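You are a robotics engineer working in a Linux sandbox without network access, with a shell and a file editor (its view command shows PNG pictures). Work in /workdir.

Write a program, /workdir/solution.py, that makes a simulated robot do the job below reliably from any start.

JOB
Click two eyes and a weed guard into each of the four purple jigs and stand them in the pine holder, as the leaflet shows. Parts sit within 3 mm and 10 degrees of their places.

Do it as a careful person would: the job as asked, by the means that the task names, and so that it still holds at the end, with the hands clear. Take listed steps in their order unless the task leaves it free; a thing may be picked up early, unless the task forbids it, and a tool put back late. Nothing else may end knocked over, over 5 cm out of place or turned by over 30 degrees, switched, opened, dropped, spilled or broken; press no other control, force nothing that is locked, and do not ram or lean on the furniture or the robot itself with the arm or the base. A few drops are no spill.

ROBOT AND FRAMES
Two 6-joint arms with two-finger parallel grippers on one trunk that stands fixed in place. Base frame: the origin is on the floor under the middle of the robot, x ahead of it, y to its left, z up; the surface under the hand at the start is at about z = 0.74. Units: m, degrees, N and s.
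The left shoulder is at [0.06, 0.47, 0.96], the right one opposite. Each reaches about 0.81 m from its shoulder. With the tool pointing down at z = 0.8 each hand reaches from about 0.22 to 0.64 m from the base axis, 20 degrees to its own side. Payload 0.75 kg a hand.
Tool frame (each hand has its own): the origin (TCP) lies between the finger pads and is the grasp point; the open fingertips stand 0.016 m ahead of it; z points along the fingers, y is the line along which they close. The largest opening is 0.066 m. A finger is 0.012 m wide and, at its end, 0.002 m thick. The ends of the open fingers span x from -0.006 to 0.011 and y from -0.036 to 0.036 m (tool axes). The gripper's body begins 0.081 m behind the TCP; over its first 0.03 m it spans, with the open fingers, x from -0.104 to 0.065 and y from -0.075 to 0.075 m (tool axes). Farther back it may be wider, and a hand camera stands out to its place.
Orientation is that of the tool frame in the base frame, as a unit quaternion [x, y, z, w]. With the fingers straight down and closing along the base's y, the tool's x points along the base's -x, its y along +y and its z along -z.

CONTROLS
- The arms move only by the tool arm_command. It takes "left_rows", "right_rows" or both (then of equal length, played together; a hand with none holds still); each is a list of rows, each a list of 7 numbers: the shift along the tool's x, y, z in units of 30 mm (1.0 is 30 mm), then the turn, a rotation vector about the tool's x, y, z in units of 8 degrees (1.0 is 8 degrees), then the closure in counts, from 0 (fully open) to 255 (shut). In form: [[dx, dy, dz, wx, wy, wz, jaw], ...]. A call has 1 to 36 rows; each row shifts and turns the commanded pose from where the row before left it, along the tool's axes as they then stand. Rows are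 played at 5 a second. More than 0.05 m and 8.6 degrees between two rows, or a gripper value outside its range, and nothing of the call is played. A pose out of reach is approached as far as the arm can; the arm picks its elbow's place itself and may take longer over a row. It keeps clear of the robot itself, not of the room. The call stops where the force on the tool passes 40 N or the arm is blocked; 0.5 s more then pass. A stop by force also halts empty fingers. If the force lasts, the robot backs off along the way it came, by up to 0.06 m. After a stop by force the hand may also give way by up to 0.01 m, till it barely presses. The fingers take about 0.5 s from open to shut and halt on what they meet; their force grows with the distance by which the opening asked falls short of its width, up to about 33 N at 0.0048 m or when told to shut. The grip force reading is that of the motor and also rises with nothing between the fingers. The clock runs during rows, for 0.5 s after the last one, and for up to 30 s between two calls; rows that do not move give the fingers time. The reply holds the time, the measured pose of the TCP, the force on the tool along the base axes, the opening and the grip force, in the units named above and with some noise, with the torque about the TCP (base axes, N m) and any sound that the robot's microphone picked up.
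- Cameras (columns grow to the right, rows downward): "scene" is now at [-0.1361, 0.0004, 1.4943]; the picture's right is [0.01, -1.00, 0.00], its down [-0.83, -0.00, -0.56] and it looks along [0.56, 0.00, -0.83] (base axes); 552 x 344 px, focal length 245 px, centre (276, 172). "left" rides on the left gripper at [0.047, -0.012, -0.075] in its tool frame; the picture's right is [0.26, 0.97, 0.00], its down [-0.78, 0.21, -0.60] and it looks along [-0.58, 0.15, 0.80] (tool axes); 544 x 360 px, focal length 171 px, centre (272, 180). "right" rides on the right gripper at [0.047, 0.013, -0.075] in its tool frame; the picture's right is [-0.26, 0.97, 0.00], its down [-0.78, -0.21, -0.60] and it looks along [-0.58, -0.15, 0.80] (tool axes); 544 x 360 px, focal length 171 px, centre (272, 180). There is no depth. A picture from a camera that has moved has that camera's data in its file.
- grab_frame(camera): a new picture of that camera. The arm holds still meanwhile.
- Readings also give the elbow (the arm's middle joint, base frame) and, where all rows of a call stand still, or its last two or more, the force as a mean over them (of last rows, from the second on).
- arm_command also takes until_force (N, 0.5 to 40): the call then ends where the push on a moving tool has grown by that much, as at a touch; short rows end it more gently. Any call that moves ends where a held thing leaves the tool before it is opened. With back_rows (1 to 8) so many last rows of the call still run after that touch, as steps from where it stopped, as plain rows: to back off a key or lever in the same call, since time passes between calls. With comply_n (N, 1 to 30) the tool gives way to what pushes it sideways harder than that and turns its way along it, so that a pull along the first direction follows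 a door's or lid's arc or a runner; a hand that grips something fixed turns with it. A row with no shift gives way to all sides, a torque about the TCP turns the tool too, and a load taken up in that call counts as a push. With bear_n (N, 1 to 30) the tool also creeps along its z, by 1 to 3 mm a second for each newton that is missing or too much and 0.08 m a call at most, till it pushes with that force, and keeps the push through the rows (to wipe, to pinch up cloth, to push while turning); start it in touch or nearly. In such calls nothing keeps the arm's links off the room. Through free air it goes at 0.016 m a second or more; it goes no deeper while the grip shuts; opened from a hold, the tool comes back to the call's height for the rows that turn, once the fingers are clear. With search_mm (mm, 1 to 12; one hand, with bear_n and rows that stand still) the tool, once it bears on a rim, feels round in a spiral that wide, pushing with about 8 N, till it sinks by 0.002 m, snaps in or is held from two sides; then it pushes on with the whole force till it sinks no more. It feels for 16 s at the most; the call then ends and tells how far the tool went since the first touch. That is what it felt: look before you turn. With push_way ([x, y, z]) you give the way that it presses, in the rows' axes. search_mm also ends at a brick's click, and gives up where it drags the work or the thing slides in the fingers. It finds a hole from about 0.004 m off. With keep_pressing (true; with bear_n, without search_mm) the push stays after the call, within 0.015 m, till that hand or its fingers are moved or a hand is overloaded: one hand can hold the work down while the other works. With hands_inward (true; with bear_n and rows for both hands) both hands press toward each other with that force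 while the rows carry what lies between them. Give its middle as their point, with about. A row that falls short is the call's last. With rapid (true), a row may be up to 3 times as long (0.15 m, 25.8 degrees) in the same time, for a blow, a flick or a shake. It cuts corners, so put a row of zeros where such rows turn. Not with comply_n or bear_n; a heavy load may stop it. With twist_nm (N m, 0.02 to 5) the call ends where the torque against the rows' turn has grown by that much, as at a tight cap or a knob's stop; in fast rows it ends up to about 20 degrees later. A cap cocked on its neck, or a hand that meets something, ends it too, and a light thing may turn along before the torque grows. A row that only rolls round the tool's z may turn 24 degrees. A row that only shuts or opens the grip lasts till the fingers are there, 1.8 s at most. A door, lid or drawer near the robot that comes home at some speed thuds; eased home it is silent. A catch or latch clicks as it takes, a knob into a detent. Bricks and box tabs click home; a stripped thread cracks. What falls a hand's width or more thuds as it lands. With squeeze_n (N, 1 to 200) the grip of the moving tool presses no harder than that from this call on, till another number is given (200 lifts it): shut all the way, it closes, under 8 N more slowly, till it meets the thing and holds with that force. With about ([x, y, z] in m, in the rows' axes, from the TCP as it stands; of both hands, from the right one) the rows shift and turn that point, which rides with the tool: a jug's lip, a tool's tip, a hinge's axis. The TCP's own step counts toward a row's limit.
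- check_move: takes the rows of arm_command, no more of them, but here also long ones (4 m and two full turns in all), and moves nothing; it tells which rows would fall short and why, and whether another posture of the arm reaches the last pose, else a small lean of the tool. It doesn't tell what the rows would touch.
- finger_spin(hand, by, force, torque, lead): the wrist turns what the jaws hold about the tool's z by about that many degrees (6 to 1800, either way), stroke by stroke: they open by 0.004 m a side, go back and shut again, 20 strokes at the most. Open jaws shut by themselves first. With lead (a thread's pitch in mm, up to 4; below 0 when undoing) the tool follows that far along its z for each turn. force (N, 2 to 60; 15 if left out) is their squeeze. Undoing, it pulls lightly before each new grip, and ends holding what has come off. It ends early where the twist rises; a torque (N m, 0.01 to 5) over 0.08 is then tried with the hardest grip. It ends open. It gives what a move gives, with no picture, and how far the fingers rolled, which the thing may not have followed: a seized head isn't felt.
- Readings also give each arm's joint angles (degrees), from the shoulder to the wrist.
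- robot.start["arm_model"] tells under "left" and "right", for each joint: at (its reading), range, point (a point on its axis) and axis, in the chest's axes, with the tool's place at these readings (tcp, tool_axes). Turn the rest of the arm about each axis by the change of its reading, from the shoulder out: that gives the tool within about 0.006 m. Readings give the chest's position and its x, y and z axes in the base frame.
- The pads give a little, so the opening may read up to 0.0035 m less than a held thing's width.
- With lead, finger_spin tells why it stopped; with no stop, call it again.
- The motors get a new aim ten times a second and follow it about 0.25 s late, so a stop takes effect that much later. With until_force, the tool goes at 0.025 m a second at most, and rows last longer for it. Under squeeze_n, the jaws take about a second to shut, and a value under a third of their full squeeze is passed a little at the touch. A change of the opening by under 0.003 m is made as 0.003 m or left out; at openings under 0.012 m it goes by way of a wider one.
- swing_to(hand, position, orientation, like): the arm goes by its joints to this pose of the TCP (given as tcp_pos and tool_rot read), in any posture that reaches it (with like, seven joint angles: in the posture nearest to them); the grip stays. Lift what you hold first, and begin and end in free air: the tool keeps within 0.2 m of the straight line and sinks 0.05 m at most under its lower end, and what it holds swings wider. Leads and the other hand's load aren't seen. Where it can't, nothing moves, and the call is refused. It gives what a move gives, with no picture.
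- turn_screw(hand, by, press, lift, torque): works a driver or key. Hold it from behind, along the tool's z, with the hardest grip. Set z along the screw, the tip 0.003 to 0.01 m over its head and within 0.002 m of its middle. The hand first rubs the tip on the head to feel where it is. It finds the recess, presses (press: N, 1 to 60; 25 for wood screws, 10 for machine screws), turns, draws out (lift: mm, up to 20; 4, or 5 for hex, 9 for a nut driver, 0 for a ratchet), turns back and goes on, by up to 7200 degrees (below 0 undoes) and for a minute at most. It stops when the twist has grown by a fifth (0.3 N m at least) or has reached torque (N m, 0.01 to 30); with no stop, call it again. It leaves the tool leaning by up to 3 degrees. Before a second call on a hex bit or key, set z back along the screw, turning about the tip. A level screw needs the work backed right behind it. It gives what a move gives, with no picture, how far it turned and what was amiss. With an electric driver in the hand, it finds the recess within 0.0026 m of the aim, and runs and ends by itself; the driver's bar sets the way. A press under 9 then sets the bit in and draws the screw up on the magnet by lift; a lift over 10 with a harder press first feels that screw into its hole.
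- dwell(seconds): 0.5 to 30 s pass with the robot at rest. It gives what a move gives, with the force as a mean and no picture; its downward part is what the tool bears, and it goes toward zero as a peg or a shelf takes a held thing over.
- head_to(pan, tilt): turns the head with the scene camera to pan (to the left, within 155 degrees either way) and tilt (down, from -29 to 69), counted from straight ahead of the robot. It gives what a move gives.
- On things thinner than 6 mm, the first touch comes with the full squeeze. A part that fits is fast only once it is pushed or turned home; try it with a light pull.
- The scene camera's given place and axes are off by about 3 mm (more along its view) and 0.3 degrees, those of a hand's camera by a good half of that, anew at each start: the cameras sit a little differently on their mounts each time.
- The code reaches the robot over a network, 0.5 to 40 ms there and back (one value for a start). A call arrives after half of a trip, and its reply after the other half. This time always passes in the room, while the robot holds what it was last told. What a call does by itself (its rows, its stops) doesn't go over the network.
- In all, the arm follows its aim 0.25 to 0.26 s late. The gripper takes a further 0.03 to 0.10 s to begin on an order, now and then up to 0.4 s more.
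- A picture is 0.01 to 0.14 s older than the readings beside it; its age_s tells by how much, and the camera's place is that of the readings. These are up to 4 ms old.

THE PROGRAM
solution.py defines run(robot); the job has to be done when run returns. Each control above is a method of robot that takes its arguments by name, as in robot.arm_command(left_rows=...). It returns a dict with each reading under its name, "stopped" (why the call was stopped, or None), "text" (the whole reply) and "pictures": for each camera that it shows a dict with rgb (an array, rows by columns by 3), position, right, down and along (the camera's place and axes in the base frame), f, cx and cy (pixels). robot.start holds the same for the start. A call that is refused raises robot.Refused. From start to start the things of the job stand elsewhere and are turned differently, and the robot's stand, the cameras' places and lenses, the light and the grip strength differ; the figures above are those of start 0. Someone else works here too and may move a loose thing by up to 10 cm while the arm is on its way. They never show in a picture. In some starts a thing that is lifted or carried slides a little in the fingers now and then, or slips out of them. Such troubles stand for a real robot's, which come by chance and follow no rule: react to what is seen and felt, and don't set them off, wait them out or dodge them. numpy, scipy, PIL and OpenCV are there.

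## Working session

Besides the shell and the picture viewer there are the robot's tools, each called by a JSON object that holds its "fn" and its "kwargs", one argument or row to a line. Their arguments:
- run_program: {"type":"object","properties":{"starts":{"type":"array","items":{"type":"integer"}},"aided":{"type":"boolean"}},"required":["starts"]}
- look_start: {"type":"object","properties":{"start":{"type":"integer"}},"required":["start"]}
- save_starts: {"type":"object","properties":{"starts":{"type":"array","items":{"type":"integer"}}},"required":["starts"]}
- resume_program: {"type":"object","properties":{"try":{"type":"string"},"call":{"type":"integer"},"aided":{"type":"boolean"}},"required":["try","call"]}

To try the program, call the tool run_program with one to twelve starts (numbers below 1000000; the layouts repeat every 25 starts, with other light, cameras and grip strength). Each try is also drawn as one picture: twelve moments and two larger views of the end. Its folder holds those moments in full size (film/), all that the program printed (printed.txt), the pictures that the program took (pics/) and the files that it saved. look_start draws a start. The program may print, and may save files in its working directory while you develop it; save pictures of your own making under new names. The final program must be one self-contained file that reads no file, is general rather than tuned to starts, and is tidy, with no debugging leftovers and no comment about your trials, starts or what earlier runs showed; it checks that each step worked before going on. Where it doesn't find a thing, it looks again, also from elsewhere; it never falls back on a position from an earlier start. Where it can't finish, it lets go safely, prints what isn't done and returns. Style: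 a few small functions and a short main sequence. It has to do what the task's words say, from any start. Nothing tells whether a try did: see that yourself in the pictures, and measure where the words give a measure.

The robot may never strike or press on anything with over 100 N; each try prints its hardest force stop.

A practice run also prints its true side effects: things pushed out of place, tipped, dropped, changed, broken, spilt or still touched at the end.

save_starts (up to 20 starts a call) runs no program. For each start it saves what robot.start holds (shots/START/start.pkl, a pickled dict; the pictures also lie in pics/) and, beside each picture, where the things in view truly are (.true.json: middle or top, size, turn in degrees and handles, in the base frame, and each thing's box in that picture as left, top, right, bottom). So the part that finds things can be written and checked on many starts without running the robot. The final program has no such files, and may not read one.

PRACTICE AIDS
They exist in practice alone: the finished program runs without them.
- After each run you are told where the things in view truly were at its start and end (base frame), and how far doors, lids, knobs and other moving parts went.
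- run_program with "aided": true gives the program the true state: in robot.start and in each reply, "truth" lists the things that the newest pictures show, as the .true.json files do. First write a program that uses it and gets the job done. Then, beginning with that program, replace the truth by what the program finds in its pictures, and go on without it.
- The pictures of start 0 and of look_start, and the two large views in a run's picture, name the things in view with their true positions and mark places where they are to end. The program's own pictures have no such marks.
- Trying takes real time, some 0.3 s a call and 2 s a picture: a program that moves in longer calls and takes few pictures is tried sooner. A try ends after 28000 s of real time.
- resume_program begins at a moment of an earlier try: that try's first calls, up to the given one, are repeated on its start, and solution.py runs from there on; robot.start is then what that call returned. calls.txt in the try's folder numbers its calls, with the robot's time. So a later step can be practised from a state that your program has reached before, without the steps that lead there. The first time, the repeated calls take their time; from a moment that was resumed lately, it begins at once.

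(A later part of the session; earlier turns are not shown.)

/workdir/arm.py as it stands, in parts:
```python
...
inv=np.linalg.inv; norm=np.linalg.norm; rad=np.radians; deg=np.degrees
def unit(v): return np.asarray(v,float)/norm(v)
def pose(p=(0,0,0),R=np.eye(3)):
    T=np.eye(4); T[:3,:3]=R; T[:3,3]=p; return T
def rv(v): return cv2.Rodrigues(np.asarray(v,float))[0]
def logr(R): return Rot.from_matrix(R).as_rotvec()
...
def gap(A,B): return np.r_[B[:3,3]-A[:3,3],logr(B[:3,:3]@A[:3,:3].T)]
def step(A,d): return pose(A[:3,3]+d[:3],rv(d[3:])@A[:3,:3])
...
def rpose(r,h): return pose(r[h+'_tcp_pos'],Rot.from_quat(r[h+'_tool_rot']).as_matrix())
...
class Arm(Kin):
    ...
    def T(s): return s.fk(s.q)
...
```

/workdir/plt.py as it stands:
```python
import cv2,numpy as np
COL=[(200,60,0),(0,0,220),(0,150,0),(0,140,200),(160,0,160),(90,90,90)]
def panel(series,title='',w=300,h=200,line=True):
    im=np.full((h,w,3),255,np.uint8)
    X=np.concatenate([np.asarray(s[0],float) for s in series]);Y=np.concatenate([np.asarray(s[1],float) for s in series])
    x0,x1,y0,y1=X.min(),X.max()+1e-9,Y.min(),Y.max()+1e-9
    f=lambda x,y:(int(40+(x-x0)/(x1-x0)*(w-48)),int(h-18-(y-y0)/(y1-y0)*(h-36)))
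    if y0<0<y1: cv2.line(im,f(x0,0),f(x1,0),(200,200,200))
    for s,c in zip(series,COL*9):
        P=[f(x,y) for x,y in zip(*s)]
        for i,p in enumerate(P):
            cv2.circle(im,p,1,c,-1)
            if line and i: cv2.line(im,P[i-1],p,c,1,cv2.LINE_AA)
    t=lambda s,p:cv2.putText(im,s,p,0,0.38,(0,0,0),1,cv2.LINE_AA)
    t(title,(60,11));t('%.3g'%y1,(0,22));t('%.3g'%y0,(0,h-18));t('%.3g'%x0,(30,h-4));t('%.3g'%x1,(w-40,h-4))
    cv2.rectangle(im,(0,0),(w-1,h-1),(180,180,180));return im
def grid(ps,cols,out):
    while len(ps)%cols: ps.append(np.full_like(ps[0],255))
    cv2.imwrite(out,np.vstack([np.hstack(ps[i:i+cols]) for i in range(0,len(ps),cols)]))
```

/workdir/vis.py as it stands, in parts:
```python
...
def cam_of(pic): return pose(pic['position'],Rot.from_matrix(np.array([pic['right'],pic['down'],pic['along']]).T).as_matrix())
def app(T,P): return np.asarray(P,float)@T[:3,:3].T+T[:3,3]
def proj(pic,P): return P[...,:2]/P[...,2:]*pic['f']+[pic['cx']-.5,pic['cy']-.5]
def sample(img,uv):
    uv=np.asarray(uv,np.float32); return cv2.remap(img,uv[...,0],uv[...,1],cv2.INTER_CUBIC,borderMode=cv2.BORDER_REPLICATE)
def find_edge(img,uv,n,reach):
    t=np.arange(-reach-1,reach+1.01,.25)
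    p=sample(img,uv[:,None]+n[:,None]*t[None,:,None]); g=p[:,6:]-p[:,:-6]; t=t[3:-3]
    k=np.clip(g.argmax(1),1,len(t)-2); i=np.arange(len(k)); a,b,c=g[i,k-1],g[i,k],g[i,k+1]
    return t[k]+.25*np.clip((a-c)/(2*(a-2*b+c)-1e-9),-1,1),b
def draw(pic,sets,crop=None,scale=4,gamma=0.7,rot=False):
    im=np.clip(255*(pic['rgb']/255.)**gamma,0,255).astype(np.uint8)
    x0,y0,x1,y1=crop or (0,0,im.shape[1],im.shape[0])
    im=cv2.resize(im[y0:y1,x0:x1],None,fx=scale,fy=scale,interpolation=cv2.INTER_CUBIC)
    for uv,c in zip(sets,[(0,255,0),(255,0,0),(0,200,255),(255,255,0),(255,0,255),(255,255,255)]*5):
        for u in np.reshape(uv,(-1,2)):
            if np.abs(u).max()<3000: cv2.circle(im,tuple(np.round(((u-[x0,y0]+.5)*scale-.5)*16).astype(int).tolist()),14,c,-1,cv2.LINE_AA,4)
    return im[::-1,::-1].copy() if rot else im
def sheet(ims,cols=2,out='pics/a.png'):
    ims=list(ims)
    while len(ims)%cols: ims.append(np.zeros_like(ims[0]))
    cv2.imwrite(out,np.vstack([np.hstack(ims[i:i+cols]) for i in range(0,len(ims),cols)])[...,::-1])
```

View /workdir/pics/a.png

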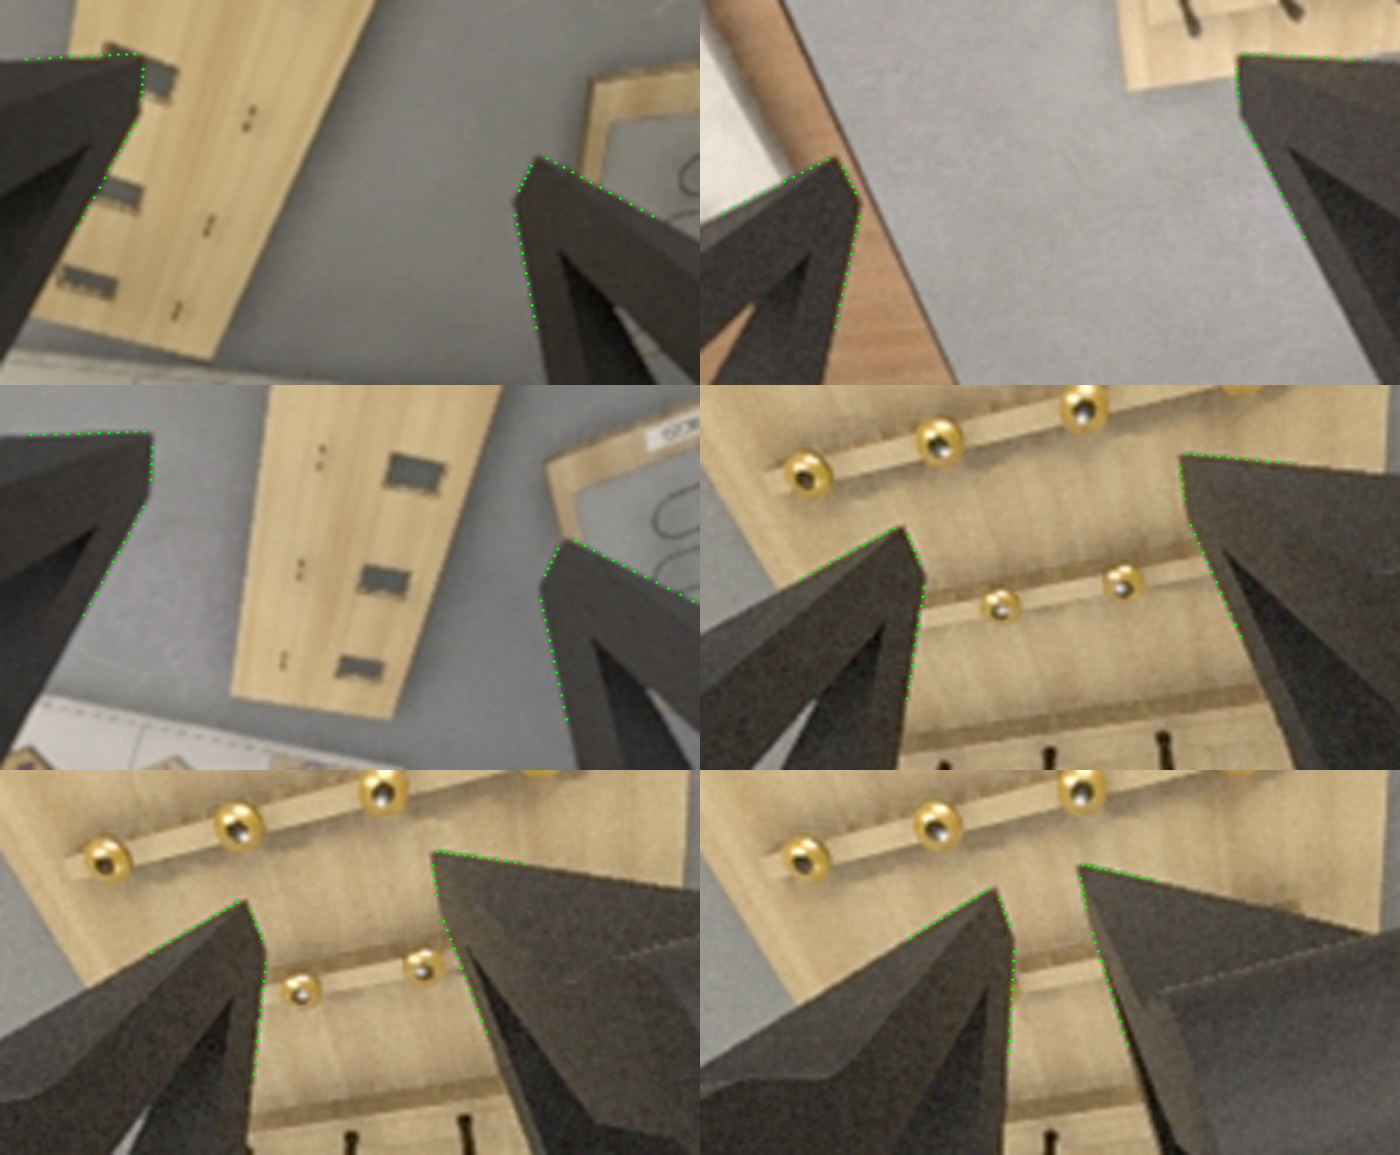

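```bash
cd /workdir; cat > f3.py <<'E'
from vis import *
D=[]
for s in range(25):
    st=pickle.load(open(f'shots/{s}/start.pkl','rb'))
    for h in ('left','right'):
        p=st['pictures'][h]; D.append((2*s+(h=='right'),p,inv(rpose(st,h))@cam_of(p),0.0659))
l=pickle.load(open('runs/017_start0/log.pkl','rb'))
W=[.0659,.045,.0299,.013]
D+=[(1,l[i][1],D[1][2],W[i]) for i in range(4)]
x=np.array([8.7,.3,16.1,-1,0,15,13.8,12.5,-10.2,2.4,0]); NX=len(x)
cam=np.zeros((50,6))
def seg(x,w):
    out=[]
    for s in (-1,1):
        v=x*1e-3; A,B,N,F=np.array([v[:3],v[3:6],[*v[6:8],-.01],[*v[8:10],-.01]])*[1,s,1]+[0,s*w/2,0]
        for a,b,ts in ((N,A,np.linspace(-.1,.92,14)),(A,B,np.linspace(.25,.75,5)),(B,F,np.linspace(.1,1.6,14))):
            out.append(np.stack([a+ts[:,None]*(b-a),a+ts[:,None]*(b-a)-s*1e-4*unit(b-a)],1))
    return np.concatenate(out)
def uvs(x,c,d):
    C=step(d[2],np.r_[c[:3]*1e-3,rad(c[3:])]); return proj(d[1],app(inv(C),seg(x,d[3])))
G=[cv2.GaussianBlur(d[1]['rgb'].astype(np.float32).mean(2),(0,0),.5) for d in D]
for reach in (7,7,5,4,3,2,2,2,2,2,2,2):
    H=np.zeros((NX+300,)*2); g=np.zeros(NX+300); R=[]
    for d,im in zip(D,G):
        c=cam[d[0]]; u=uvs(x,c,d); t=u[:,1]-u[:,0]; t/=norm(t,axis=1)[:,None]; n=np.c_[t[:,1],-t[:,0]]
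        o,b=find_edge(im,u[:,0],n,reach); o=o-x[10]
        J=np.array([((uvs(x+e[:NX],c+e[NX:],d)[:,0]-u[:,0])*n).sum(1)/1e-3 for e in 1e-3*np.eye(NX+6)]).T; J[:,10]=1
        w=(b>8)/(1+(o/(.15*reach))**2)/.25**2; R.append(np.where(b>8,o,np.nan))
        ix=np.r_[:NX,NX+6*d[0]:NX+6*d[0]+6]; H[np.ix_(ix,ix)]+=J.T@(J*w[:,None]); g[ix]+=J.T@(w*o)
    pw=np.r_[np.full(NX,1e-2),np.tile(1/np.array([1.5,1.5,1.5,.1,.1,.1])**2,50)]
    dl=np.linalg.solve(H+np.diag(pw),g-pw*np.r_[np.zeros(NX),cam.ravel()]); x=x+dl[:NX]; cam=cam+dl[NX:].reshape(50,6)
    R=np.array(R); print(reach,np.nanmedian(np.abs(R)).round(3),x.round(2))
print(np.sqrt(np.diag(inv(H+np.diag(pw))))[:NX+6].round(2))
np.set_printoptions(linewidth=200,suppress=True)
for k in (0,1):
    print(cam[k::2].mean(0).round(2),cam[k::2].std(0).round(2))
    tr=np.array([D[i][2][:3,3]*1e3+cam[i,:3] for i in range(k,50,2)]); print('true',tr.mean(0).round(2),tr.std(0).round(2))
    print((np.nanmedian(R[k:50:2],0)*100).round().astype(int))
print((np.nan_to_num(R[50:])*100).round().astype(int))
print(cam[:2])
E
time python f3.py
```

```text
7 2.147 [  8.88   0.05  15.59  -1.25  -0.09  15.06  13.58  12.94 -10.33   2.43
  -0.09]
7 0.169 [  8.46   0.43  16.27  -1.31   0.12  15.31  13.58  12.69 -10.33   2.57
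   0.15]
5 0.115 [  8.44   0.47  16.32  -1.29   0.1   15.26  13.58  12.72 -10.27   2.53
   0.13]
4 0.109 [  8.5    0.44  16.31  -1.29   0.05  15.26  13.61  12.72 -10.27   2.49
   0.05]
3 0.11 [ 8.560e+00  3.900e-01  1.628e+01 -1.290e+00  1.000e-02  1.527e+01
  1.363e+01  1.274e+01 -1.028e+01  2.460e+00 -3.000e-02]
2 0.113 [  8.65   0.33  16.24  -1.29  -0.06  15.28  13.66  12.82 -10.3    2.4
  -0.13]
2 0.105 [  8.7    0.29  16.21  -1.29  -0.09  15.28  13.68  12.81 -10.3    2.38
  -0.18]
2 0.106 [  8.72   0.27  16.2   -1.29  -0.11  15.29  13.7   12.8  -10.32   2.37
  -0.22]
2 0.109 [  8.71   0.28  16.2   -1.29  -0.1   15.28  13.69  12.81 -10.32   2.37
  -0.2 ]
2 0.109 [  8.72   0.27  16.19  -1.3   -0.1   15.28  13.69  12.82 -10.32   2.37
  -0.21]
2 0.108 [  8.72   0.27  16.19  -1.29  -0.1   15.29  13.69  12.83 -10.32   2.38
  -0.21]
2 0.108 [  8.73   0.26  16.18  -1.29  -0.11  15.28  13.69  12.82 -10.32   2.37
  -0.21]
[0.25 0.1  0.25 0.22 0.1  0.24 0.24 0.2  0.24 0.08 0.16 0.24 0.15 0.25
 0.07 0.08 0.05]
[ 0.27  0.16 -0.59  0.01 -0.   -0.05] [1.61 0.97 1.84 0.06 0.04 0.09]
true [ 47.51 -12.37 -76.02] [1.56 1.03 1.83]
[ -4  -8 -16  -4  -5  -1  -1   3   9   0   6  15  20   9   5   6   2   3   5  -3  -7  -6   7  -1  -3  -3  -2   0  -2   0   4   5  -1  11  15  13   3   0   0   2  -2  -3 -12  -3 -11  -9 -12 -10  -7
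  -6  -1  -3  11   1   1   1   9   8   1   5   2   2  -3  -1   1  -4]
[-0.27 -0.05  0.59 -0.05  0.    0.14] [2.07 1.42 1.99 0.05 0.04 0.07]
true [ 46.64  12.24 -75.75] [1.74 1.1  1.95]
[  5   2   0   0  -1  -1  -5  -4 -11  -2 -11 -18 -18 -26 -10  -6  -2  -3  -5   7  -1  -3  -3  -4   0  -2  -3  -1  -2   0   1 -10  -3 -14  -5   0   4   0   2  -4  14  20  12   6   6  13  10  13  14
   5   3   3  -4  -4  -6   0   0  -3  -1  -5   0   3   2  -3   7   7]
[[ 12   7  11  11  16  12   5  15  -3 -15 -12   1 -29 -14 -13  -6   1   0  -4   8  -2  -8 -10 -14 -15 -10 -15  -9   4  14 -24 -14  10 -10 -24  25  16  -8 -26 -11  18  15   8  -3 -11  10 -18 -22  -6
   -4   9  18  27 -26 215   8 -15  -4 -17  -8  15  19  18   0  31  10]
 [-16  16 -10  -7 -20 -19  -5 -12 -16  -3 -23  -9 -30 -26  10  -6  -1   0   8  -2  42  12  -7   1  14  -6 -21 -16  12  10  -4  -4  -6  -9 -31   3 -26  20  -3   4  23   2  22  26  20   4  -1  25  37
   -8   9  23  31  -2  -1   0 -14  -1   2  -1  30  11  20  17  14 102]
 [-12 -10   6   2  -1   1  -9 -12 -27 -11   3 -19  -9 -25   8  18 -12   0  15  16  37 -14  12 -27   9 -23  11 -14  -7 -13 157  30 -29  -8  21 -13  16   0  24  -1  29   6  51  25  21  48  24  42  10
   23  -4   8  -3   9  -2 -29   3  -6 -24 -20 -18  43 -11  -5   8  -5]
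 [ -6  -2   2  -9 -11  -9 -18 -12  -8  -8 -23  -9 -20 -29  35  33   9  19  12  27  37 171  -6   3  16 -27 -19   0  20 -39 -27  -8 -55   6  -3  -4  13  26  -1  31  20  25  59  42  25  57  17  51  17
   46  16  40  15  17 -13   6   2 -28 -20 -38  -4 -26 -36 -32 -59  -7]]
[[ 0.44219846  1.16612251 -0.91946951  0.02982288 -0.0361881  -0.08675242]
 [-2.30371355  1.22970777  2.4757165  -0.02092541  0.00535724  0.03851568]]
real	0m2.176s
user	0m2.349s
sys	0m0.063s
```

```bash
cd /workdir; python -c "
from vis import *
l=pickle.load(open('runs/017_start0/log.pkl','rb'))
sheet([draw(l[i][1],[],None,1.4,0.9,True) for i in (0,6,8,9,10,11)])
sheet([draw(l[i][1],[],c,9,0.9,True) for i,c in ((8,(250,120,330,170)),(9,(230,70,310,120)),(10,(210,80,290,130)),(10,(290,70,370,120)))],out='pics/b.png')
"
python - <<'E'
import json,glob,numpy as np
np.set_printoptions(linewidth=200,suppress=True)
for s in range(0,25,3):
    t=json.load(open(glob.glob(f'/workdir/shots/{s}/pics/*scene*.true.json')[0]))['things']
    e=[x for x in t if x['name']=='stem eye']; g=[x for x in t if 'guard' in x['name']]
    if len(e)<8: print(s,len(e));continue
    a=np.radians(e[0]['yaw']); R=np.array([[np.cos(a),-np.sin(a)],[np.sin(a),np.cos(a)]]); c=np.mean([x['centre'][:2] for x in e],0)
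    print(s,(((np.array([x['centre'][:2] for x in e+g])-c)@R)*1e3).round().astype(int).ravel(),e[0]['foot_top_z'],g[0]['size'],e[0]['size'])
E
```

```text
0 [-60 -28 -60  27 -20 -27 -20  28  20 -28  20  27  60 -27  60  28 -22  98  22  98  66  97] [0.758, 0.769] [0.007, 0.007, 0.054] [0.013, 0.013, 0.011]
3 7
6 [-60 -28 -60  27 -20 -27 -20  27  20 -27  20  27  60 -27  60  28 -65  97 -22  98  22  97] [0.758, 0.769] [0.007, 0.007, 0.054] [0.013, 0.013, 0.011]
9 [-60 -28 -60  27 -20 -27 -20  28  20 -28  20  27  60 -27  60  28 -66  97 -22  98  22  98] [0.758, 0.769] [0.007, 0.007, 0.054] [0.013, 0.013, 0.011]
12 [-60 -28 -60  27 -20 -27 -21  27  20 -27  20  27  60 -27  60  28 -66  97 -22  97  22  98] [0.758, 0.769] [0.007, 0.007, 0.054] [0.013, 0.013, 0.011]
15 6
18 4
21 [-60 -28 -60  27 -20 -28 -20  27  21 -27  20  28  60 -27  60  28 -67  98 -22  97  21  98] [0.758, 0.769] [0.007, 0.007, 0.054] [0.013, 0.013, 0.011]
24 3
```

View /workdir/pics/a.png

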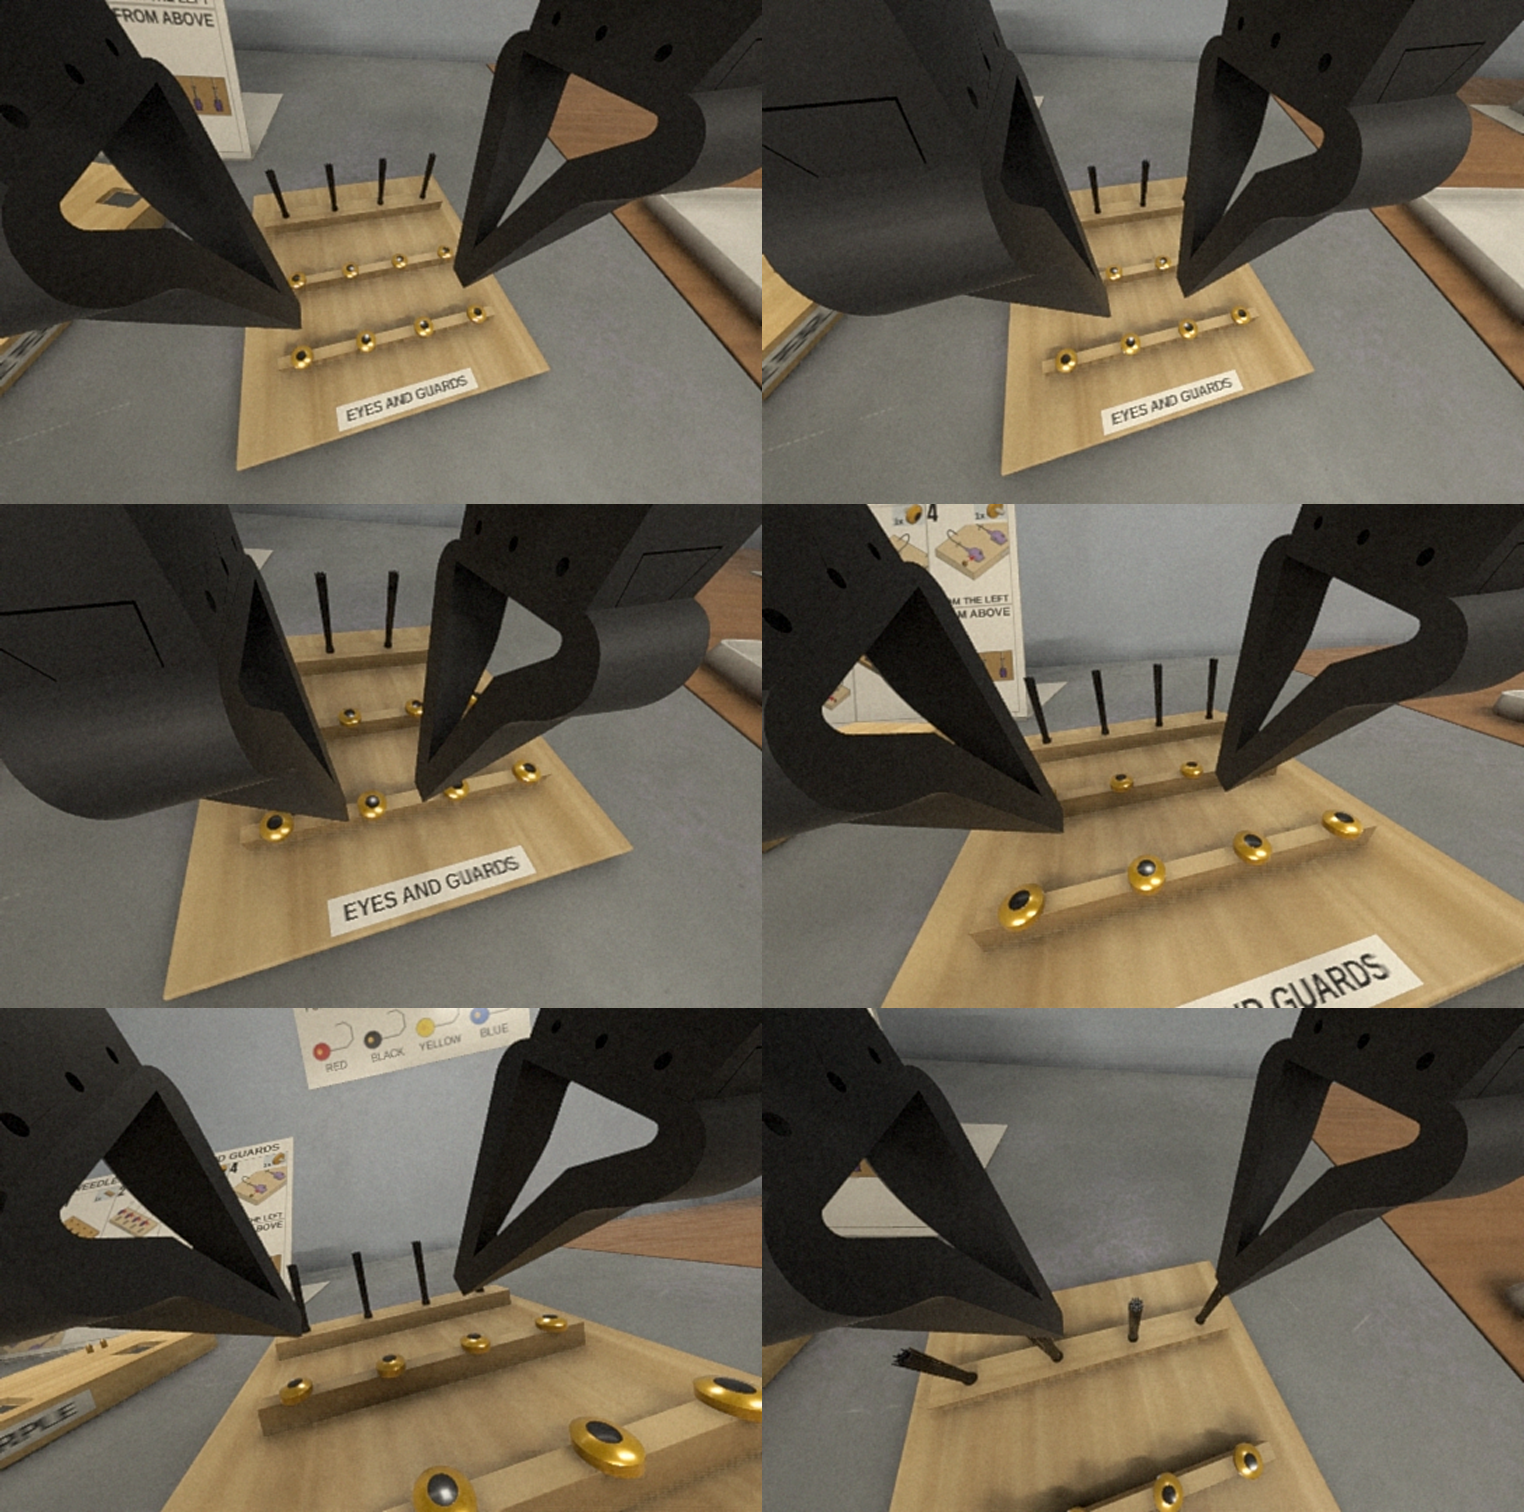

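View /workdir/pics/b.png

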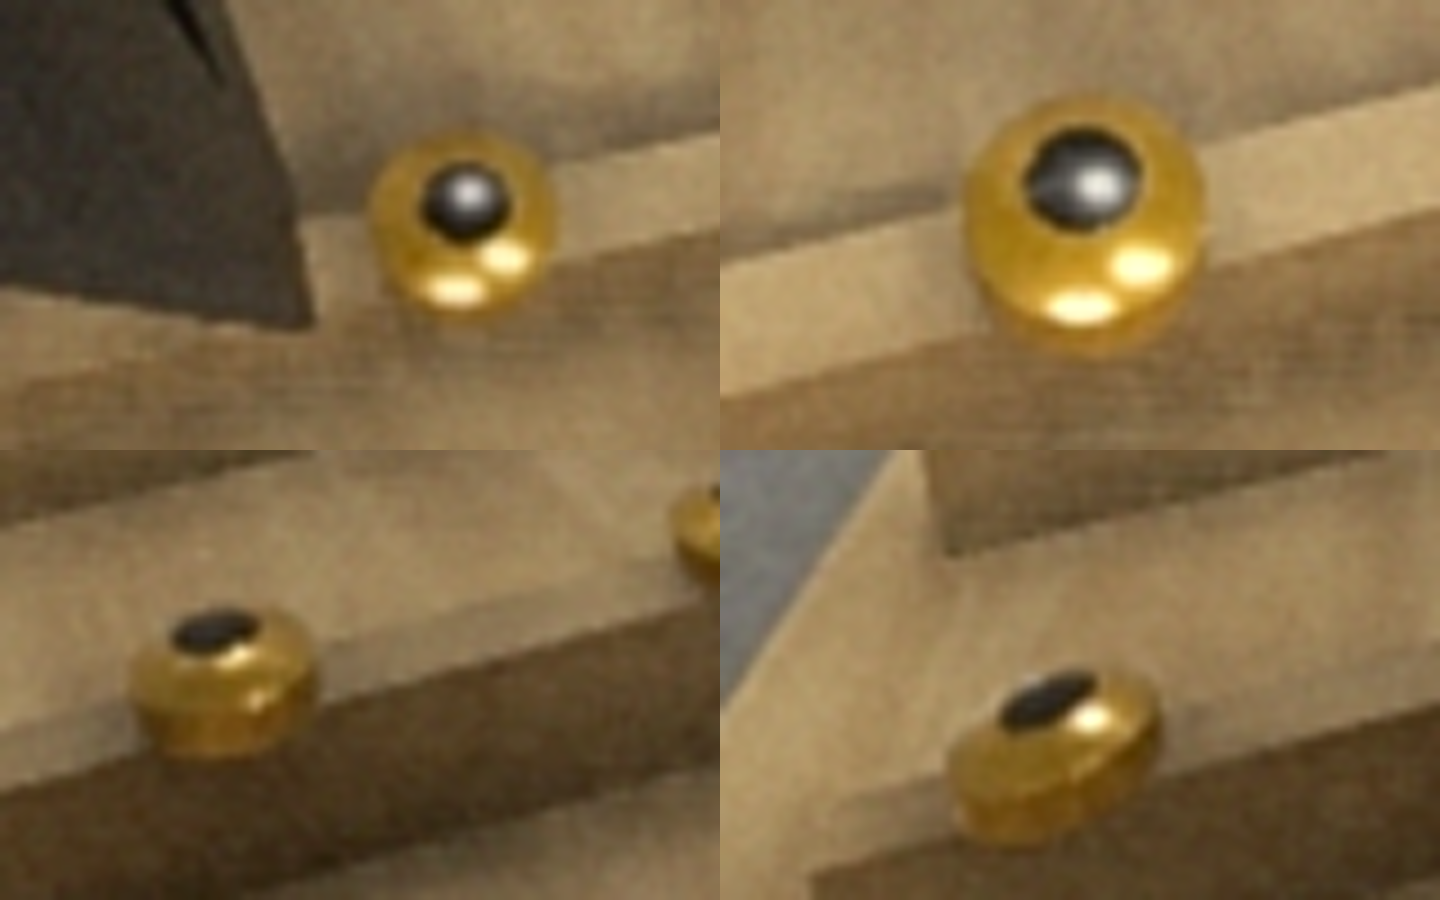

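```bash
cd /workdir; cat >> f3.py <<'E'
from plt import *
ps=[]
for i in range(0,12):
    d=D[i]; u=uvs(x,cam[d[0]],d); t=u[:,1]-u[:,0]; t/=norm(t,axis=1)[:,None]; n=np.c_[t[:,1],-t[:,0]]
    im=d[1]['rgb'].astype(np.float32).mean(2); tt=np.arange(-5,5.01,.25); k=slice(21,29)
    p=np.median(sample(im,u[k,0][:,None]+n[k,None]*tt[None,:,None]),0)
    g1=np.gradient(p); g2=np.gradient(p**2.2)
    ps.append(panel([(tt,g1/g1.max()),(tt,g2/g2.max()),(tt,p/p.max())],'%d'%i,350,200))
grid(ps,4,'pics/a.png')
E
python f3.py >/dev/null
```

```text
(no output)
```

View /workdir/pics/a.png

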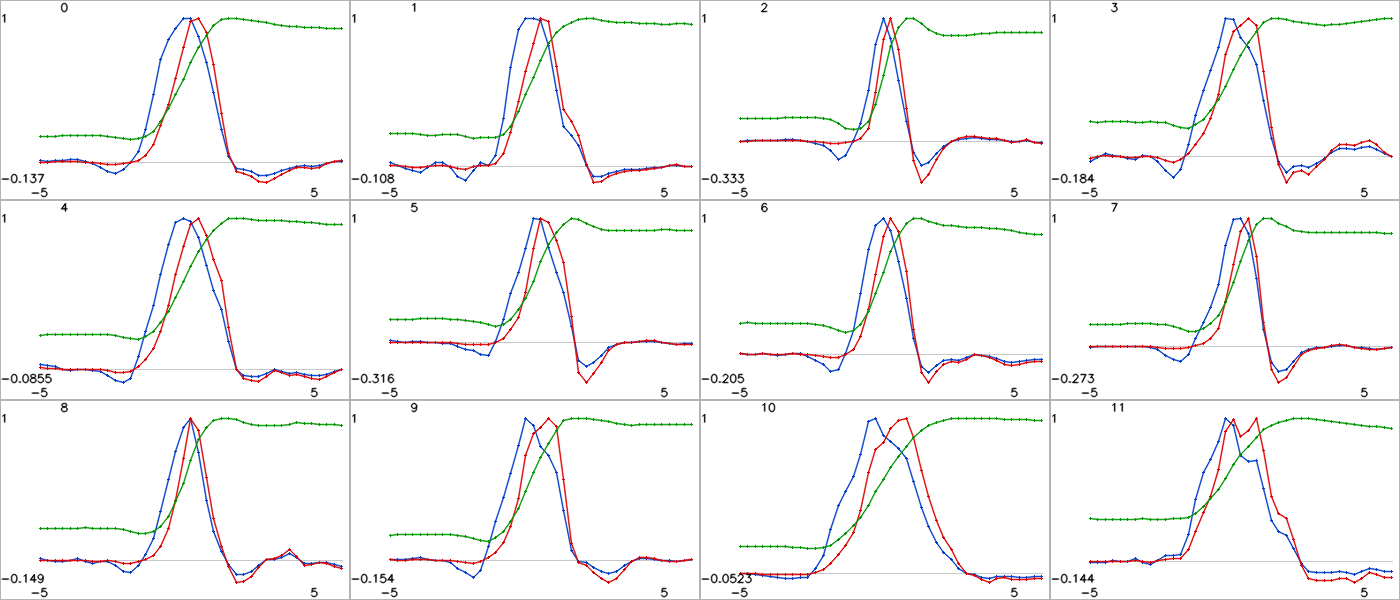

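```bash
cd /workdir; cat > trk.py <<'E'
from vis import *
MM=1e-3
FINGER=np.array([[13.7,12.8,-10],[8.7,.3,16.2],[-1.3,-.1,15.3],[-10.3,2.4,-10]])*MM
def finger(side,width): return (FINGER+[0,width/2,0])*[1,side,1]
def finger_solids(side,width):
    near,a,b,far=FINGER; back=b+2.6*(far-b)
    blade=[a,b,a+2.6*(near-a),back,back+[0,.05,0]]
    root=[[.0236,y,-.030] for y in (.0045,.04)]+[[.015,.0045,-.06],[.02,.04,-.06],back]
    return [(np.array(p)+[0,width/2,0])*[1,side,1] for p in (blade,root)]
def lathe(profile,n=36):
    a=np.linspace(0,2*np.pi,n,endpoint=False)
    return np.vstack([np.c_[r*np.cos(a),r*np.sin(a),np.full(n,z)] for r,z in profile])*MM
def box(x0,x1,y0,y1,z0,z1): return np.array([[x,y,z] for x in (x0,x1) for y in (y0,y1) for z in (z0,z1)])*MM
def cover(poly,uv):
    e=np.roll(poly,-1,0)-poly; n=np.c_[e[:,1],-e[:,0]]/(norm(e,axis=1)[:,None]+1e-9)
    return -(uv@n.T-(poly*n).sum(1)).max(1)
class View:
    def __init__(s,pic,mount,width):
        s.pic=pic; s.mount=mount; s.width=width
        r,g,b=np.moveaxis(cv2.GaussianBlur(pic['rgb'].astype(np.float32),(0,0),.6),2,0)
        s.tint={'dark':-(r+g+b)/3,'gold':g-1.5*b,'purple':b+.3*r-1.4*g,'wood':r-1.1*b,'hole':-r}
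        s.fingers=[s.hull(P)[1] for k in (-1,1) for P in finger_solids(k,width)]
    def pixels(s,P):
        C=(P-s.mount[:3,3])@s.mount[:3,:3]; C[...,2]=np.maximum(C[...,2],.004); return proj(s.pic,C)
    def hull(s,P):
        uv=s.pixels(P); i=cv2.convexHull(uv.astype(np.float32),returnPoints=False)[:,0]; return i,uv[i]
    def outline(s,P,spacing=2.5,most=150):
        i,uv=s.hull(P); j=np.roll(i,-1); e=np.roll(uv,-1,0)-uv; l=norm(e,axis=1); end=np.cumsum(l)
        n=int(np.clip(end[-1]/spacing,8,most)); at=(np.arange(n)+.5)*end[-1]/n; k=np.searchsorted(end,at)
        return i[k],j[k],(1-(end[k]-at)/l[k])[:,None],np.c_[e[k,1],-e[k,0]]/l[k,None]
    def clear(s,uv,polys=(),margin=2.):
        h,w=s.tint['dark'].shape; ok=(uv>3).all(1)&(uv<[w-4,h-4]).all(1)
        for p in s.fingers: ok&=cover(p,uv)<-2.5
        for p in polys: ok&=cover(p,uv)<-margin
        return ok
    def profile(s,tint,uv,n,reach,ridge=False):
        t=np.arange(-reach-2,reach+2.01,.25); p=sample(s.tint[tint],uv[:,None]+n[:,None]*t[None,:,None])
        g=p[:,8:-8]-np.maximum(p[:,:-16],p[:,16:]) if ridge else p[:,4:-12]-p[:,12:-4]; t=t[8:-8]
        k=g.argmax(1); inner=(k>0)&(k<len(t)-1); k=np.clip(k,1,len(t)-2); i=np.arange(len(k)); a,b,c=g[i,k-1],g[i,k],g[i,k+1]
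        return t[k]+.25*np.clip((a-c)/(2*(a-2*b+c)-1e-9),-1,1),b*inner
def calibrate(pic,mount,width=0.0659):
    v=View(pic,mount.copy(),width); P=[];Q=[]
    for side in (-1,1):
        F=finger(side,width)
        for a,b,ts in zip(F,F[1:],(np.linspace(-.1,.92,14),np.linspace(.25,.75,5),np.linspace(.1,1.6,14))):
            P.append(a+ts[:,None]*(b-a)); Q.append(P[-1]-side*1e-4*unit(b-a))
    P=np.vstack(P);Q=np.vstack(Q)
    for reach in (9,7,5,3,2,2):
        uv=v.pixels(P); t=v.pixels(Q)-uv; n=np.c_[t[:,1],-t[:,0]]/norm(t,axis=1)[:,None]
        o,b=v.profile('dark',uv,n,reach); o+=.2
        J=np.array([((v.pixels(P-e)-uv)*n).sum(1) for e in 1e-4*np.eye(3)]).T/1e-4
        w=(b>10)/(1+(o/(.2*reach))**2)/.25**2
        v.mount[:3,3]+=np.linalg.solve(J.T@(J*w[:,None])+np.eye(3)/.002**2,J.T@(w*o))
    return v.mount,np.mean((np.abs(o)<.6)&(b>10))
def sense(v,parts,T,reach):
    """parts: (name, cloud, tint, names of the parts that hide it); returns samples"""
    W={p[0]:app(T,p[1]) for p in parts}; polys={}; out=[]
    for k,(name,cloud,tint,hid) in enumerate(parts):
        if tint is None: continue
        P=W[name]
        if tint=='wire':
            i=np.arange(len(P)-1); j=i+1; t=np.full((len(i),1),.5); e=np.diff(v.pixels(P),axis=0); n=np.c_[e[:,1],-e[:,0]]/(norm(e,axis=1)[:,None]+1e-9)
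        else: i,j,t,n=v.outline(P)
        X=P[i]*(1-t)+P[j]*t; uv=v.pixels(X)
        for h in hid:
            if h not in polys: polys[h]=v.hull(W[h])[1]
        ok=v.clear(uv,[polys[h] for h in hid])
        if not ok.any(): continue
        o,b=v.profile('dark' if tint=='wire' else tint,uv[ok],n[ok],reach,tint=='wire')
        out.append(dict(k=k,i=i[ok],j=j[ok],t=t[ok],n=n[ok],X=X[ok],uv=uv[ok],o=o,b=b))
    return out
def cat(S,key): return np.concatenate([s[key] for s in S])
def pose_jac(v,X,n,origin):
    uv=v.pixels(X); G=np.array([((v.pixels(X+e)-uv)*n).sum(1) for e in 1e-5*np.eye(3)]).T/1e-5
    return np.hstack([G,np.cross(X-origin,G)])
def weight(o,b,reach,floor=6): return np.clip(b/floor-1,0,1)/(1+(o/(.25*reach))**2)**2/.4**2
def track(v,parts,T,sd=(.01,.1),reaches=(8,6,4,3,2,2,2)):
    prior=T; info=np.diag(1/np.repeat(sd,3)**2) if np.ndim(sd)==1 else inv(sd)
    for reach in reaches:
        S=sense(v,parts,T,reach); o=cat(S,'o'); b=cat(S,'b'); J=pose_jac(v,cat(S,'X'),cat(S,'n'),T[:3,3]); e=gap(T,prior); d=np.zeros(6)
        for k in (3,2,1):
            w=weight(o-J@d,b,reach*k); H=J.T@(J*w[:,None])+info; d=np.linalg.solve(H,J.T@(w*o)+info@e)
        T=step(T,d)
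    return T,inv(H),S
def overlay(v,S,crop=None,scale=3,rot=True,gamma=.7):
    m=cat(S,'uv'); o=cat(S,'o'); ok=(np.abs(o)<.8)&(cat(S,'b')>8)
    return draw(v.pic,[m[ok],m[~ok]],crop,scale,gamma,rot)
def bundle(views,shape,x,Ts,sdx,reaches=(4,3,3,2,2,2,2),link=None,sdT=(.01,.1)):
    x0=x.copy(); nx=len(x); N=nx+6*len(views); T0=list(Ts); Ts=list(Ts)
    for reach in reaches:
        H=np.zeros((N,N)); g=np.zeros(N); res=[]; out=[]
        for m,v in enumerate(views):
            parts=shape(x,m); alt=[shape(x+e,m) for e in .01*np.eye(nx)]; T=Ts[m]
            S=sense(v,parts,T,reach); o=cat(S,'o'); J=pose_jac(v,cat(S,'X'),cat(S,'n'),T[:3,3]); G=J[:,:3]@T[:3,:3]
            pts=lambda ps:np.vstack([ps[s['k']][1][s['i']]*(1-s['t'])+ps[s['k']][1][s['j']]*s['t'] for s in S]); X=pts(parts)
            J=np.hstack([np.array([((pts(a)-X)*G).sum(1)/.01 for a in alt]).T,J]); w=weight(o,cat(S,'b'),reach*1.3)
            ix=np.r_[:nx,nx+6*m:nx+6*m+6]; H[np.ix_(ix,ix)]+=J.T@(J*w[:,None]); g[ix]+=J.T@(w*o); res.append(np.median(np.abs(o))); out.append(S)
        pw=1/np.r_[np.broadcast_to(sdx,nx),np.tile(np.repeat(sdT,3),len(views))]**2
        H+=np.diag(pw); d=np.linalg.solve(H,g+pw*np.concatenate([x0-x]+[gap(a,b) for a,b in zip(Ts,T0)]))
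        x=x+d[:nx]; Ts=[step(T,d[nx+6*m:nx+6*m+6]) for m,T in enumerate(Ts)]
    print('res',np.round(res,2))
    return x,np.sqrt(np.diag(inv(H)))[:nx],Ts,out
def mount0(s,h):
    st=pickle.load(open(f'shots/{s}/start.pkl','rb')); p=st['pictures'][h]; return calibrate(p,inv(rpose(st,h))@cam_of(p))
np.set_printoptions(linewidth=200,suppress=True,precision=2)
E
cat > b1.py <<'E'
from trk import *
l=pickle.load(open('runs/017_start0/log.pkl','rb'))
M,q=mount0(0,'right'); print(M[:3,3]*1e3,q)
print(np.array([mount0(s,h)[1] for s in range(25) for h in ('left','right')]))
W=[.0659,.045,.0299,.013,.006,0,.03,.03,.03,.066,.066,.066,.066]
ims=[]
for i in (0,3,4,8):
    v=View(l[i][1],M,W[i]); ims.append(draw(v.pic,[np.linspace(p,np.roll(p,-1,0),60) for p in v.fingers],None,1.4,.7))
sheet(ims)
E
python b1.py
```

```text
[ 45.64  12.2  -73.79] 1.0
[0.95 1.   0.91 1.   1.   0.98 1.   0.98 0.98 0.97 0.98 0.97 0.95 0.95 1.   1.   0.95 1.   0.98 1.   0.97 0.94 1.   0.92 0.98 0.95 0.98 0.97 1.   1.   1.   0.97 1.   1.   0.98 1.   1.   0.97 1.
 0.92 1.   0.97 1.   1.   1.   0.98 0.98 0.97 1.   1.  ]
```

View /workdir/pics/a.png

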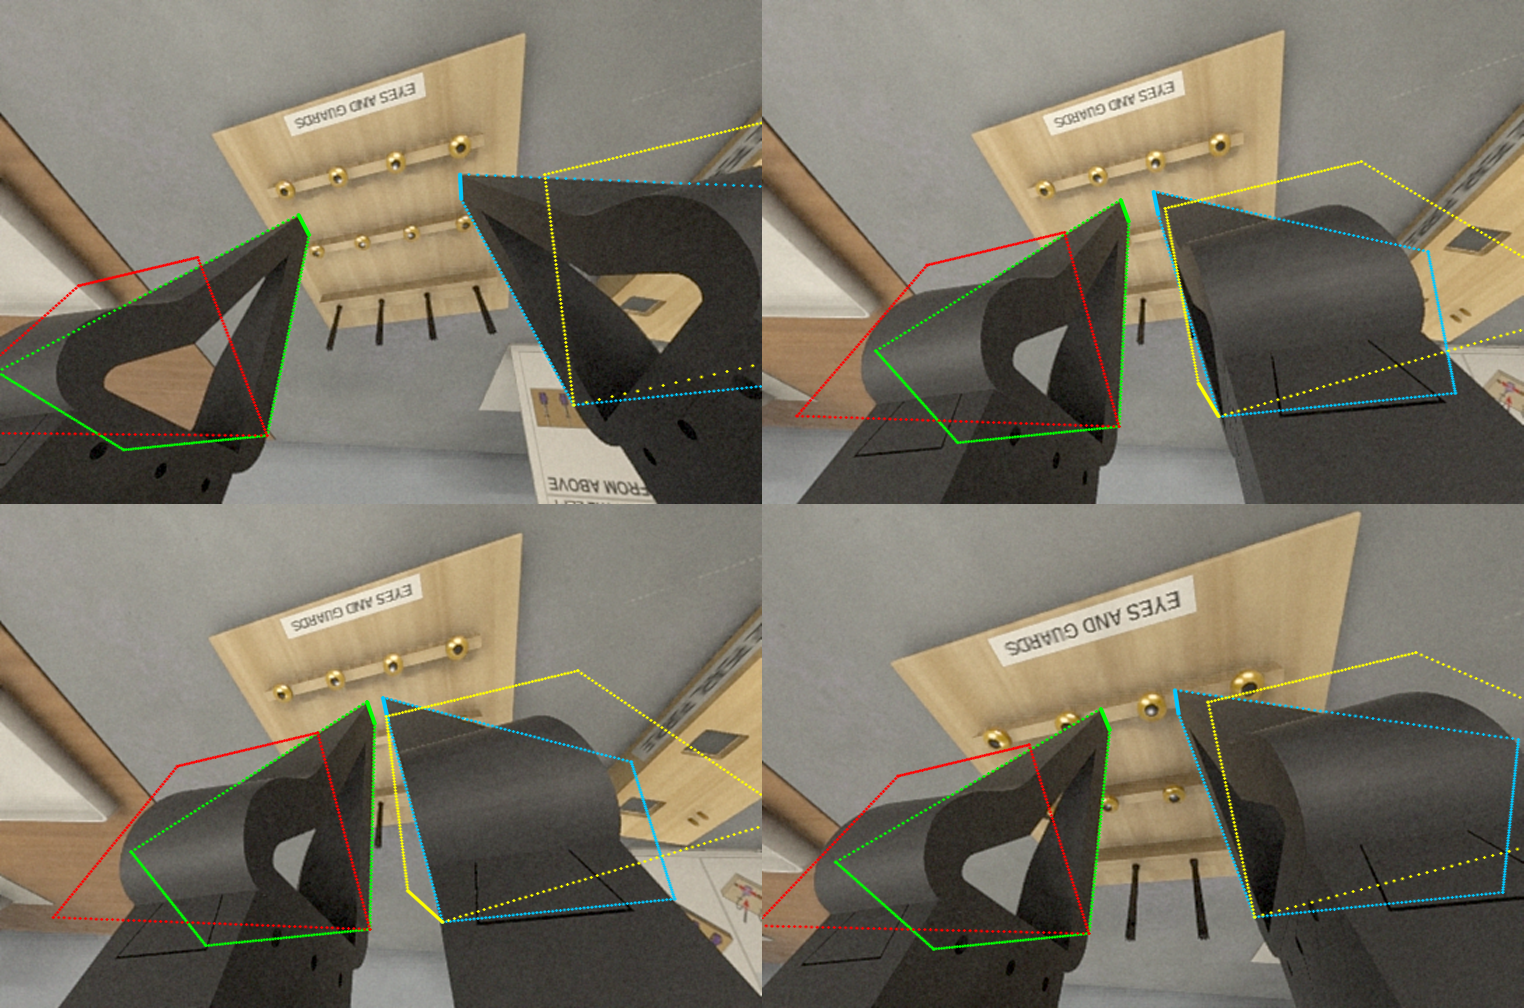

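```bash
cd /workdir; python - <<'E'
s=open('trk.py').read()
s=s.replace("root=[[.0236,y,-.030] for y in (.0045,.04)]+[[.015,.0045,-.06],[.02,.04,-.06],back]","root=[[.017,.006,-.03],[.017,.04,-.03],[.02,.04,-.06],[-.015,.04,-.09],[-.02,.004,-.09],back]")
open('trk.py','w').write(s)
E
cat > b1.py <<'E'
from trk import *
l=pickle.load(open('runs/017_start0/log.pkl','rb'))
M,q=mount0(0,'right')
W=[.0659,.045,.0299,.013,.006,0,.03,.03,.03,.066,.066,.066,.066]
# board frame: origin at the middle of the eyes on the rail top, x away from the robot
EYES=[(x,y) for x in (-27.5,27.5) for y in (-60,-20,20,60)]
def shape(x,m=0):
    x0,x1,y0,y1,zt,r0,r1,h1,r2,h2,rp,hp,gr0,gr1,gh,gz=x
    eye=lathe([(r0,0),(r1,h1),(r2,h2),(rp,hp)]); pup=lathe([(rp,hp),(rp*.6,hp+.45)])
    parts=[('board',box(x0,x1,y0,y1,-24,zt),'wood',[f'g{k}' for k in range(4)])]
    for k,e in enumerate(EYES): o=np.r_[e,0]*MM; parts+=[(f'e{k}',eye+o,'gold',[]),(f'p{k}',pup+o,'hole',[])]
    for k in range(4): parts.append((f'g{k}',lathe([(gr0,gz),(gr1,gh)],12)+np.array([97.5,-66+44*k,0])*MM,'dark',[]))
    return parts
x=np.array([-85,130,-100,100,-10,6.2,6.5,2.8,5.2,3.9,3,4.6,2,3.2,48,0])
B=pose([0.465,-0.286,0.764],rv([0,0,rad(12)]))
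ix=(0,1,6,7,8,9,10); V=[View(l[i][1],M,W[i]) for i in ix]
man={0:[(1,(366,341)),(0,(476,313)),(3,(301,356)),(4,(444,252)),(7,(297,279)),(2,(423,325))]}
# pupils clicked in the rotated 1.4x sheet
man={0:[(3,(301,356)),(2,(366,341)),(1,(423,325)),(0,(476,313)),(7,(297,279)),(4,(444,252))],
 6:[(3,(1066,359)),(2,(1131,343)),(1,(1188,328)),(0,(1241,313)),(6,(1115,272)),(5,(1163,262))],
 8:[(3,(275,825)),(2,(372,801)),(0,(527,768)),(6,(350,714)),(5,(416,705))],
 9:[(3,(1019,902)),(2,(1146,869)),(1,(1252,842)),(0,(1344,819)),(6,(1121,778)),(5,(1191,766))],
 10:[(7,(293,1385)),(6,(390,1360)),(5,(474,1338)),(4,(550,1319)),(2,(441,1491)),(1,(608,1433))]}
off={0:(0,0),6:(762,0),8:(0,504),9:(762,504),10:(0,1008)}
from scipy.optimize import least_squares
Ts={}
for i,m in man.items():
    v=V[ix.index(i)]; uv=np.array([543.5,359.5])-(np.array([p for _,p in m])-off[i]+.5)/1.4; P=np.array([[*EYES[k],4.8] for k,_ in m])*MM
    T=inv(l[i][3])@B; s=least_squares(lambda d:(v.pixels(app(step(T,d),P))-uv).ravel(),np.zeros(6)); Ts[i]=step(T,s.x); print(i,np.abs(s.fun).max().round(1))
Ts[1]=Ts[0]; Ts[7]=inv(l[7][3])@l[8][3]@Ts[8]; Ts=[Ts[i] for i in ix]
for v,T,c in ((V[0],Ts[0],[(237,470),(550,371),(438,174),(253,196)]),):
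    C=inv(T)@M
    for p in c:
        u=np.array([544,360])-(np.array(p)+.5)/1.4; r=C[:3,:3]@np.r_[(u-[272,180])/171.4,1]; print((C[:3,3]+r*(-.010-C[2,3])/r[2])*1e3)
pickle.dump((Ts),open('t1.pkl','wb'))
E
python b1.py
```

```text
0 0.7
6 0.6
8 0.9
9 0.4
10 0.9
[-72.07  98.33 -10.  ]
[-73.18 -98.83 -10.  ]
[ 149.45 -110.24  -10.  ]
[147.44 100.25 -10.  ]
```

```bash
cd /workdir; cat > b2.py <<'E'
from trk import *
exec(open('b1.py').read().split('man=')[0])
Ts=pickle.load(open('t1.pkl','rb'))
x[:4]=[-72.5,147.5,-100,100]
x,sd,Ts,S=bundle(V,shape,x,Ts,np.array([5]*5+[.5]*7+[1,1,3,.01]),reaches=(6,5,4,3,3,2,2,2,2))
print(x);print(sd)
for i,T in zip(ix,Ts):
    e=gap(B,l[i][3]@T); Tt=B@inv(T); e=inv(l[i][3])@Tt; print(i,e[:3,3]*1e3,deg(logr(e[:3,:3])))
sheet([overlay(V[k],S[k],(100,20,444,280),2.2) for k in (0,4,5,6)])
E
time python b2.py
```

```text
res [0.19 0.18 0.19 0.16 0.16 0.18 0.21]
[-72.55 147.73 -99.65  99.8  -12.41   6.23   6.4    3.09   5.06   3.57   3.03   4.86   2.23   3.01  47.17  -0.  ]
[0.03 0.3  0.18 0.11 0.15 0.03 0.02 0.05 0.44 0.3  0.01 0.04 0.04 0.03 0.09 0.01]
0 [-0.39 -3.98  1.01] [3.17 1.64 0.01]
1 [-0.35 -4.04  1.09] [3.11 1.6  0.06]
6 [-0.54 -3.94  1.05] [3.12 1.61 0.04]
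7 [-0.34 -3.49  0.98] [ 3.13  1.77 -0.23]
8 [-0.16 -3.33  1.1 ] [ 3.    1.91 -0.21]
9 [-1.3  -1.29  3.58] [ 2.26  1.45 -1.1 ]
10 [-12.8    5.39   5.22] [ 0.06 -2.26 -1.17]
real	0m1.086s
user	0m1.228s
sys	0m0.060s
```

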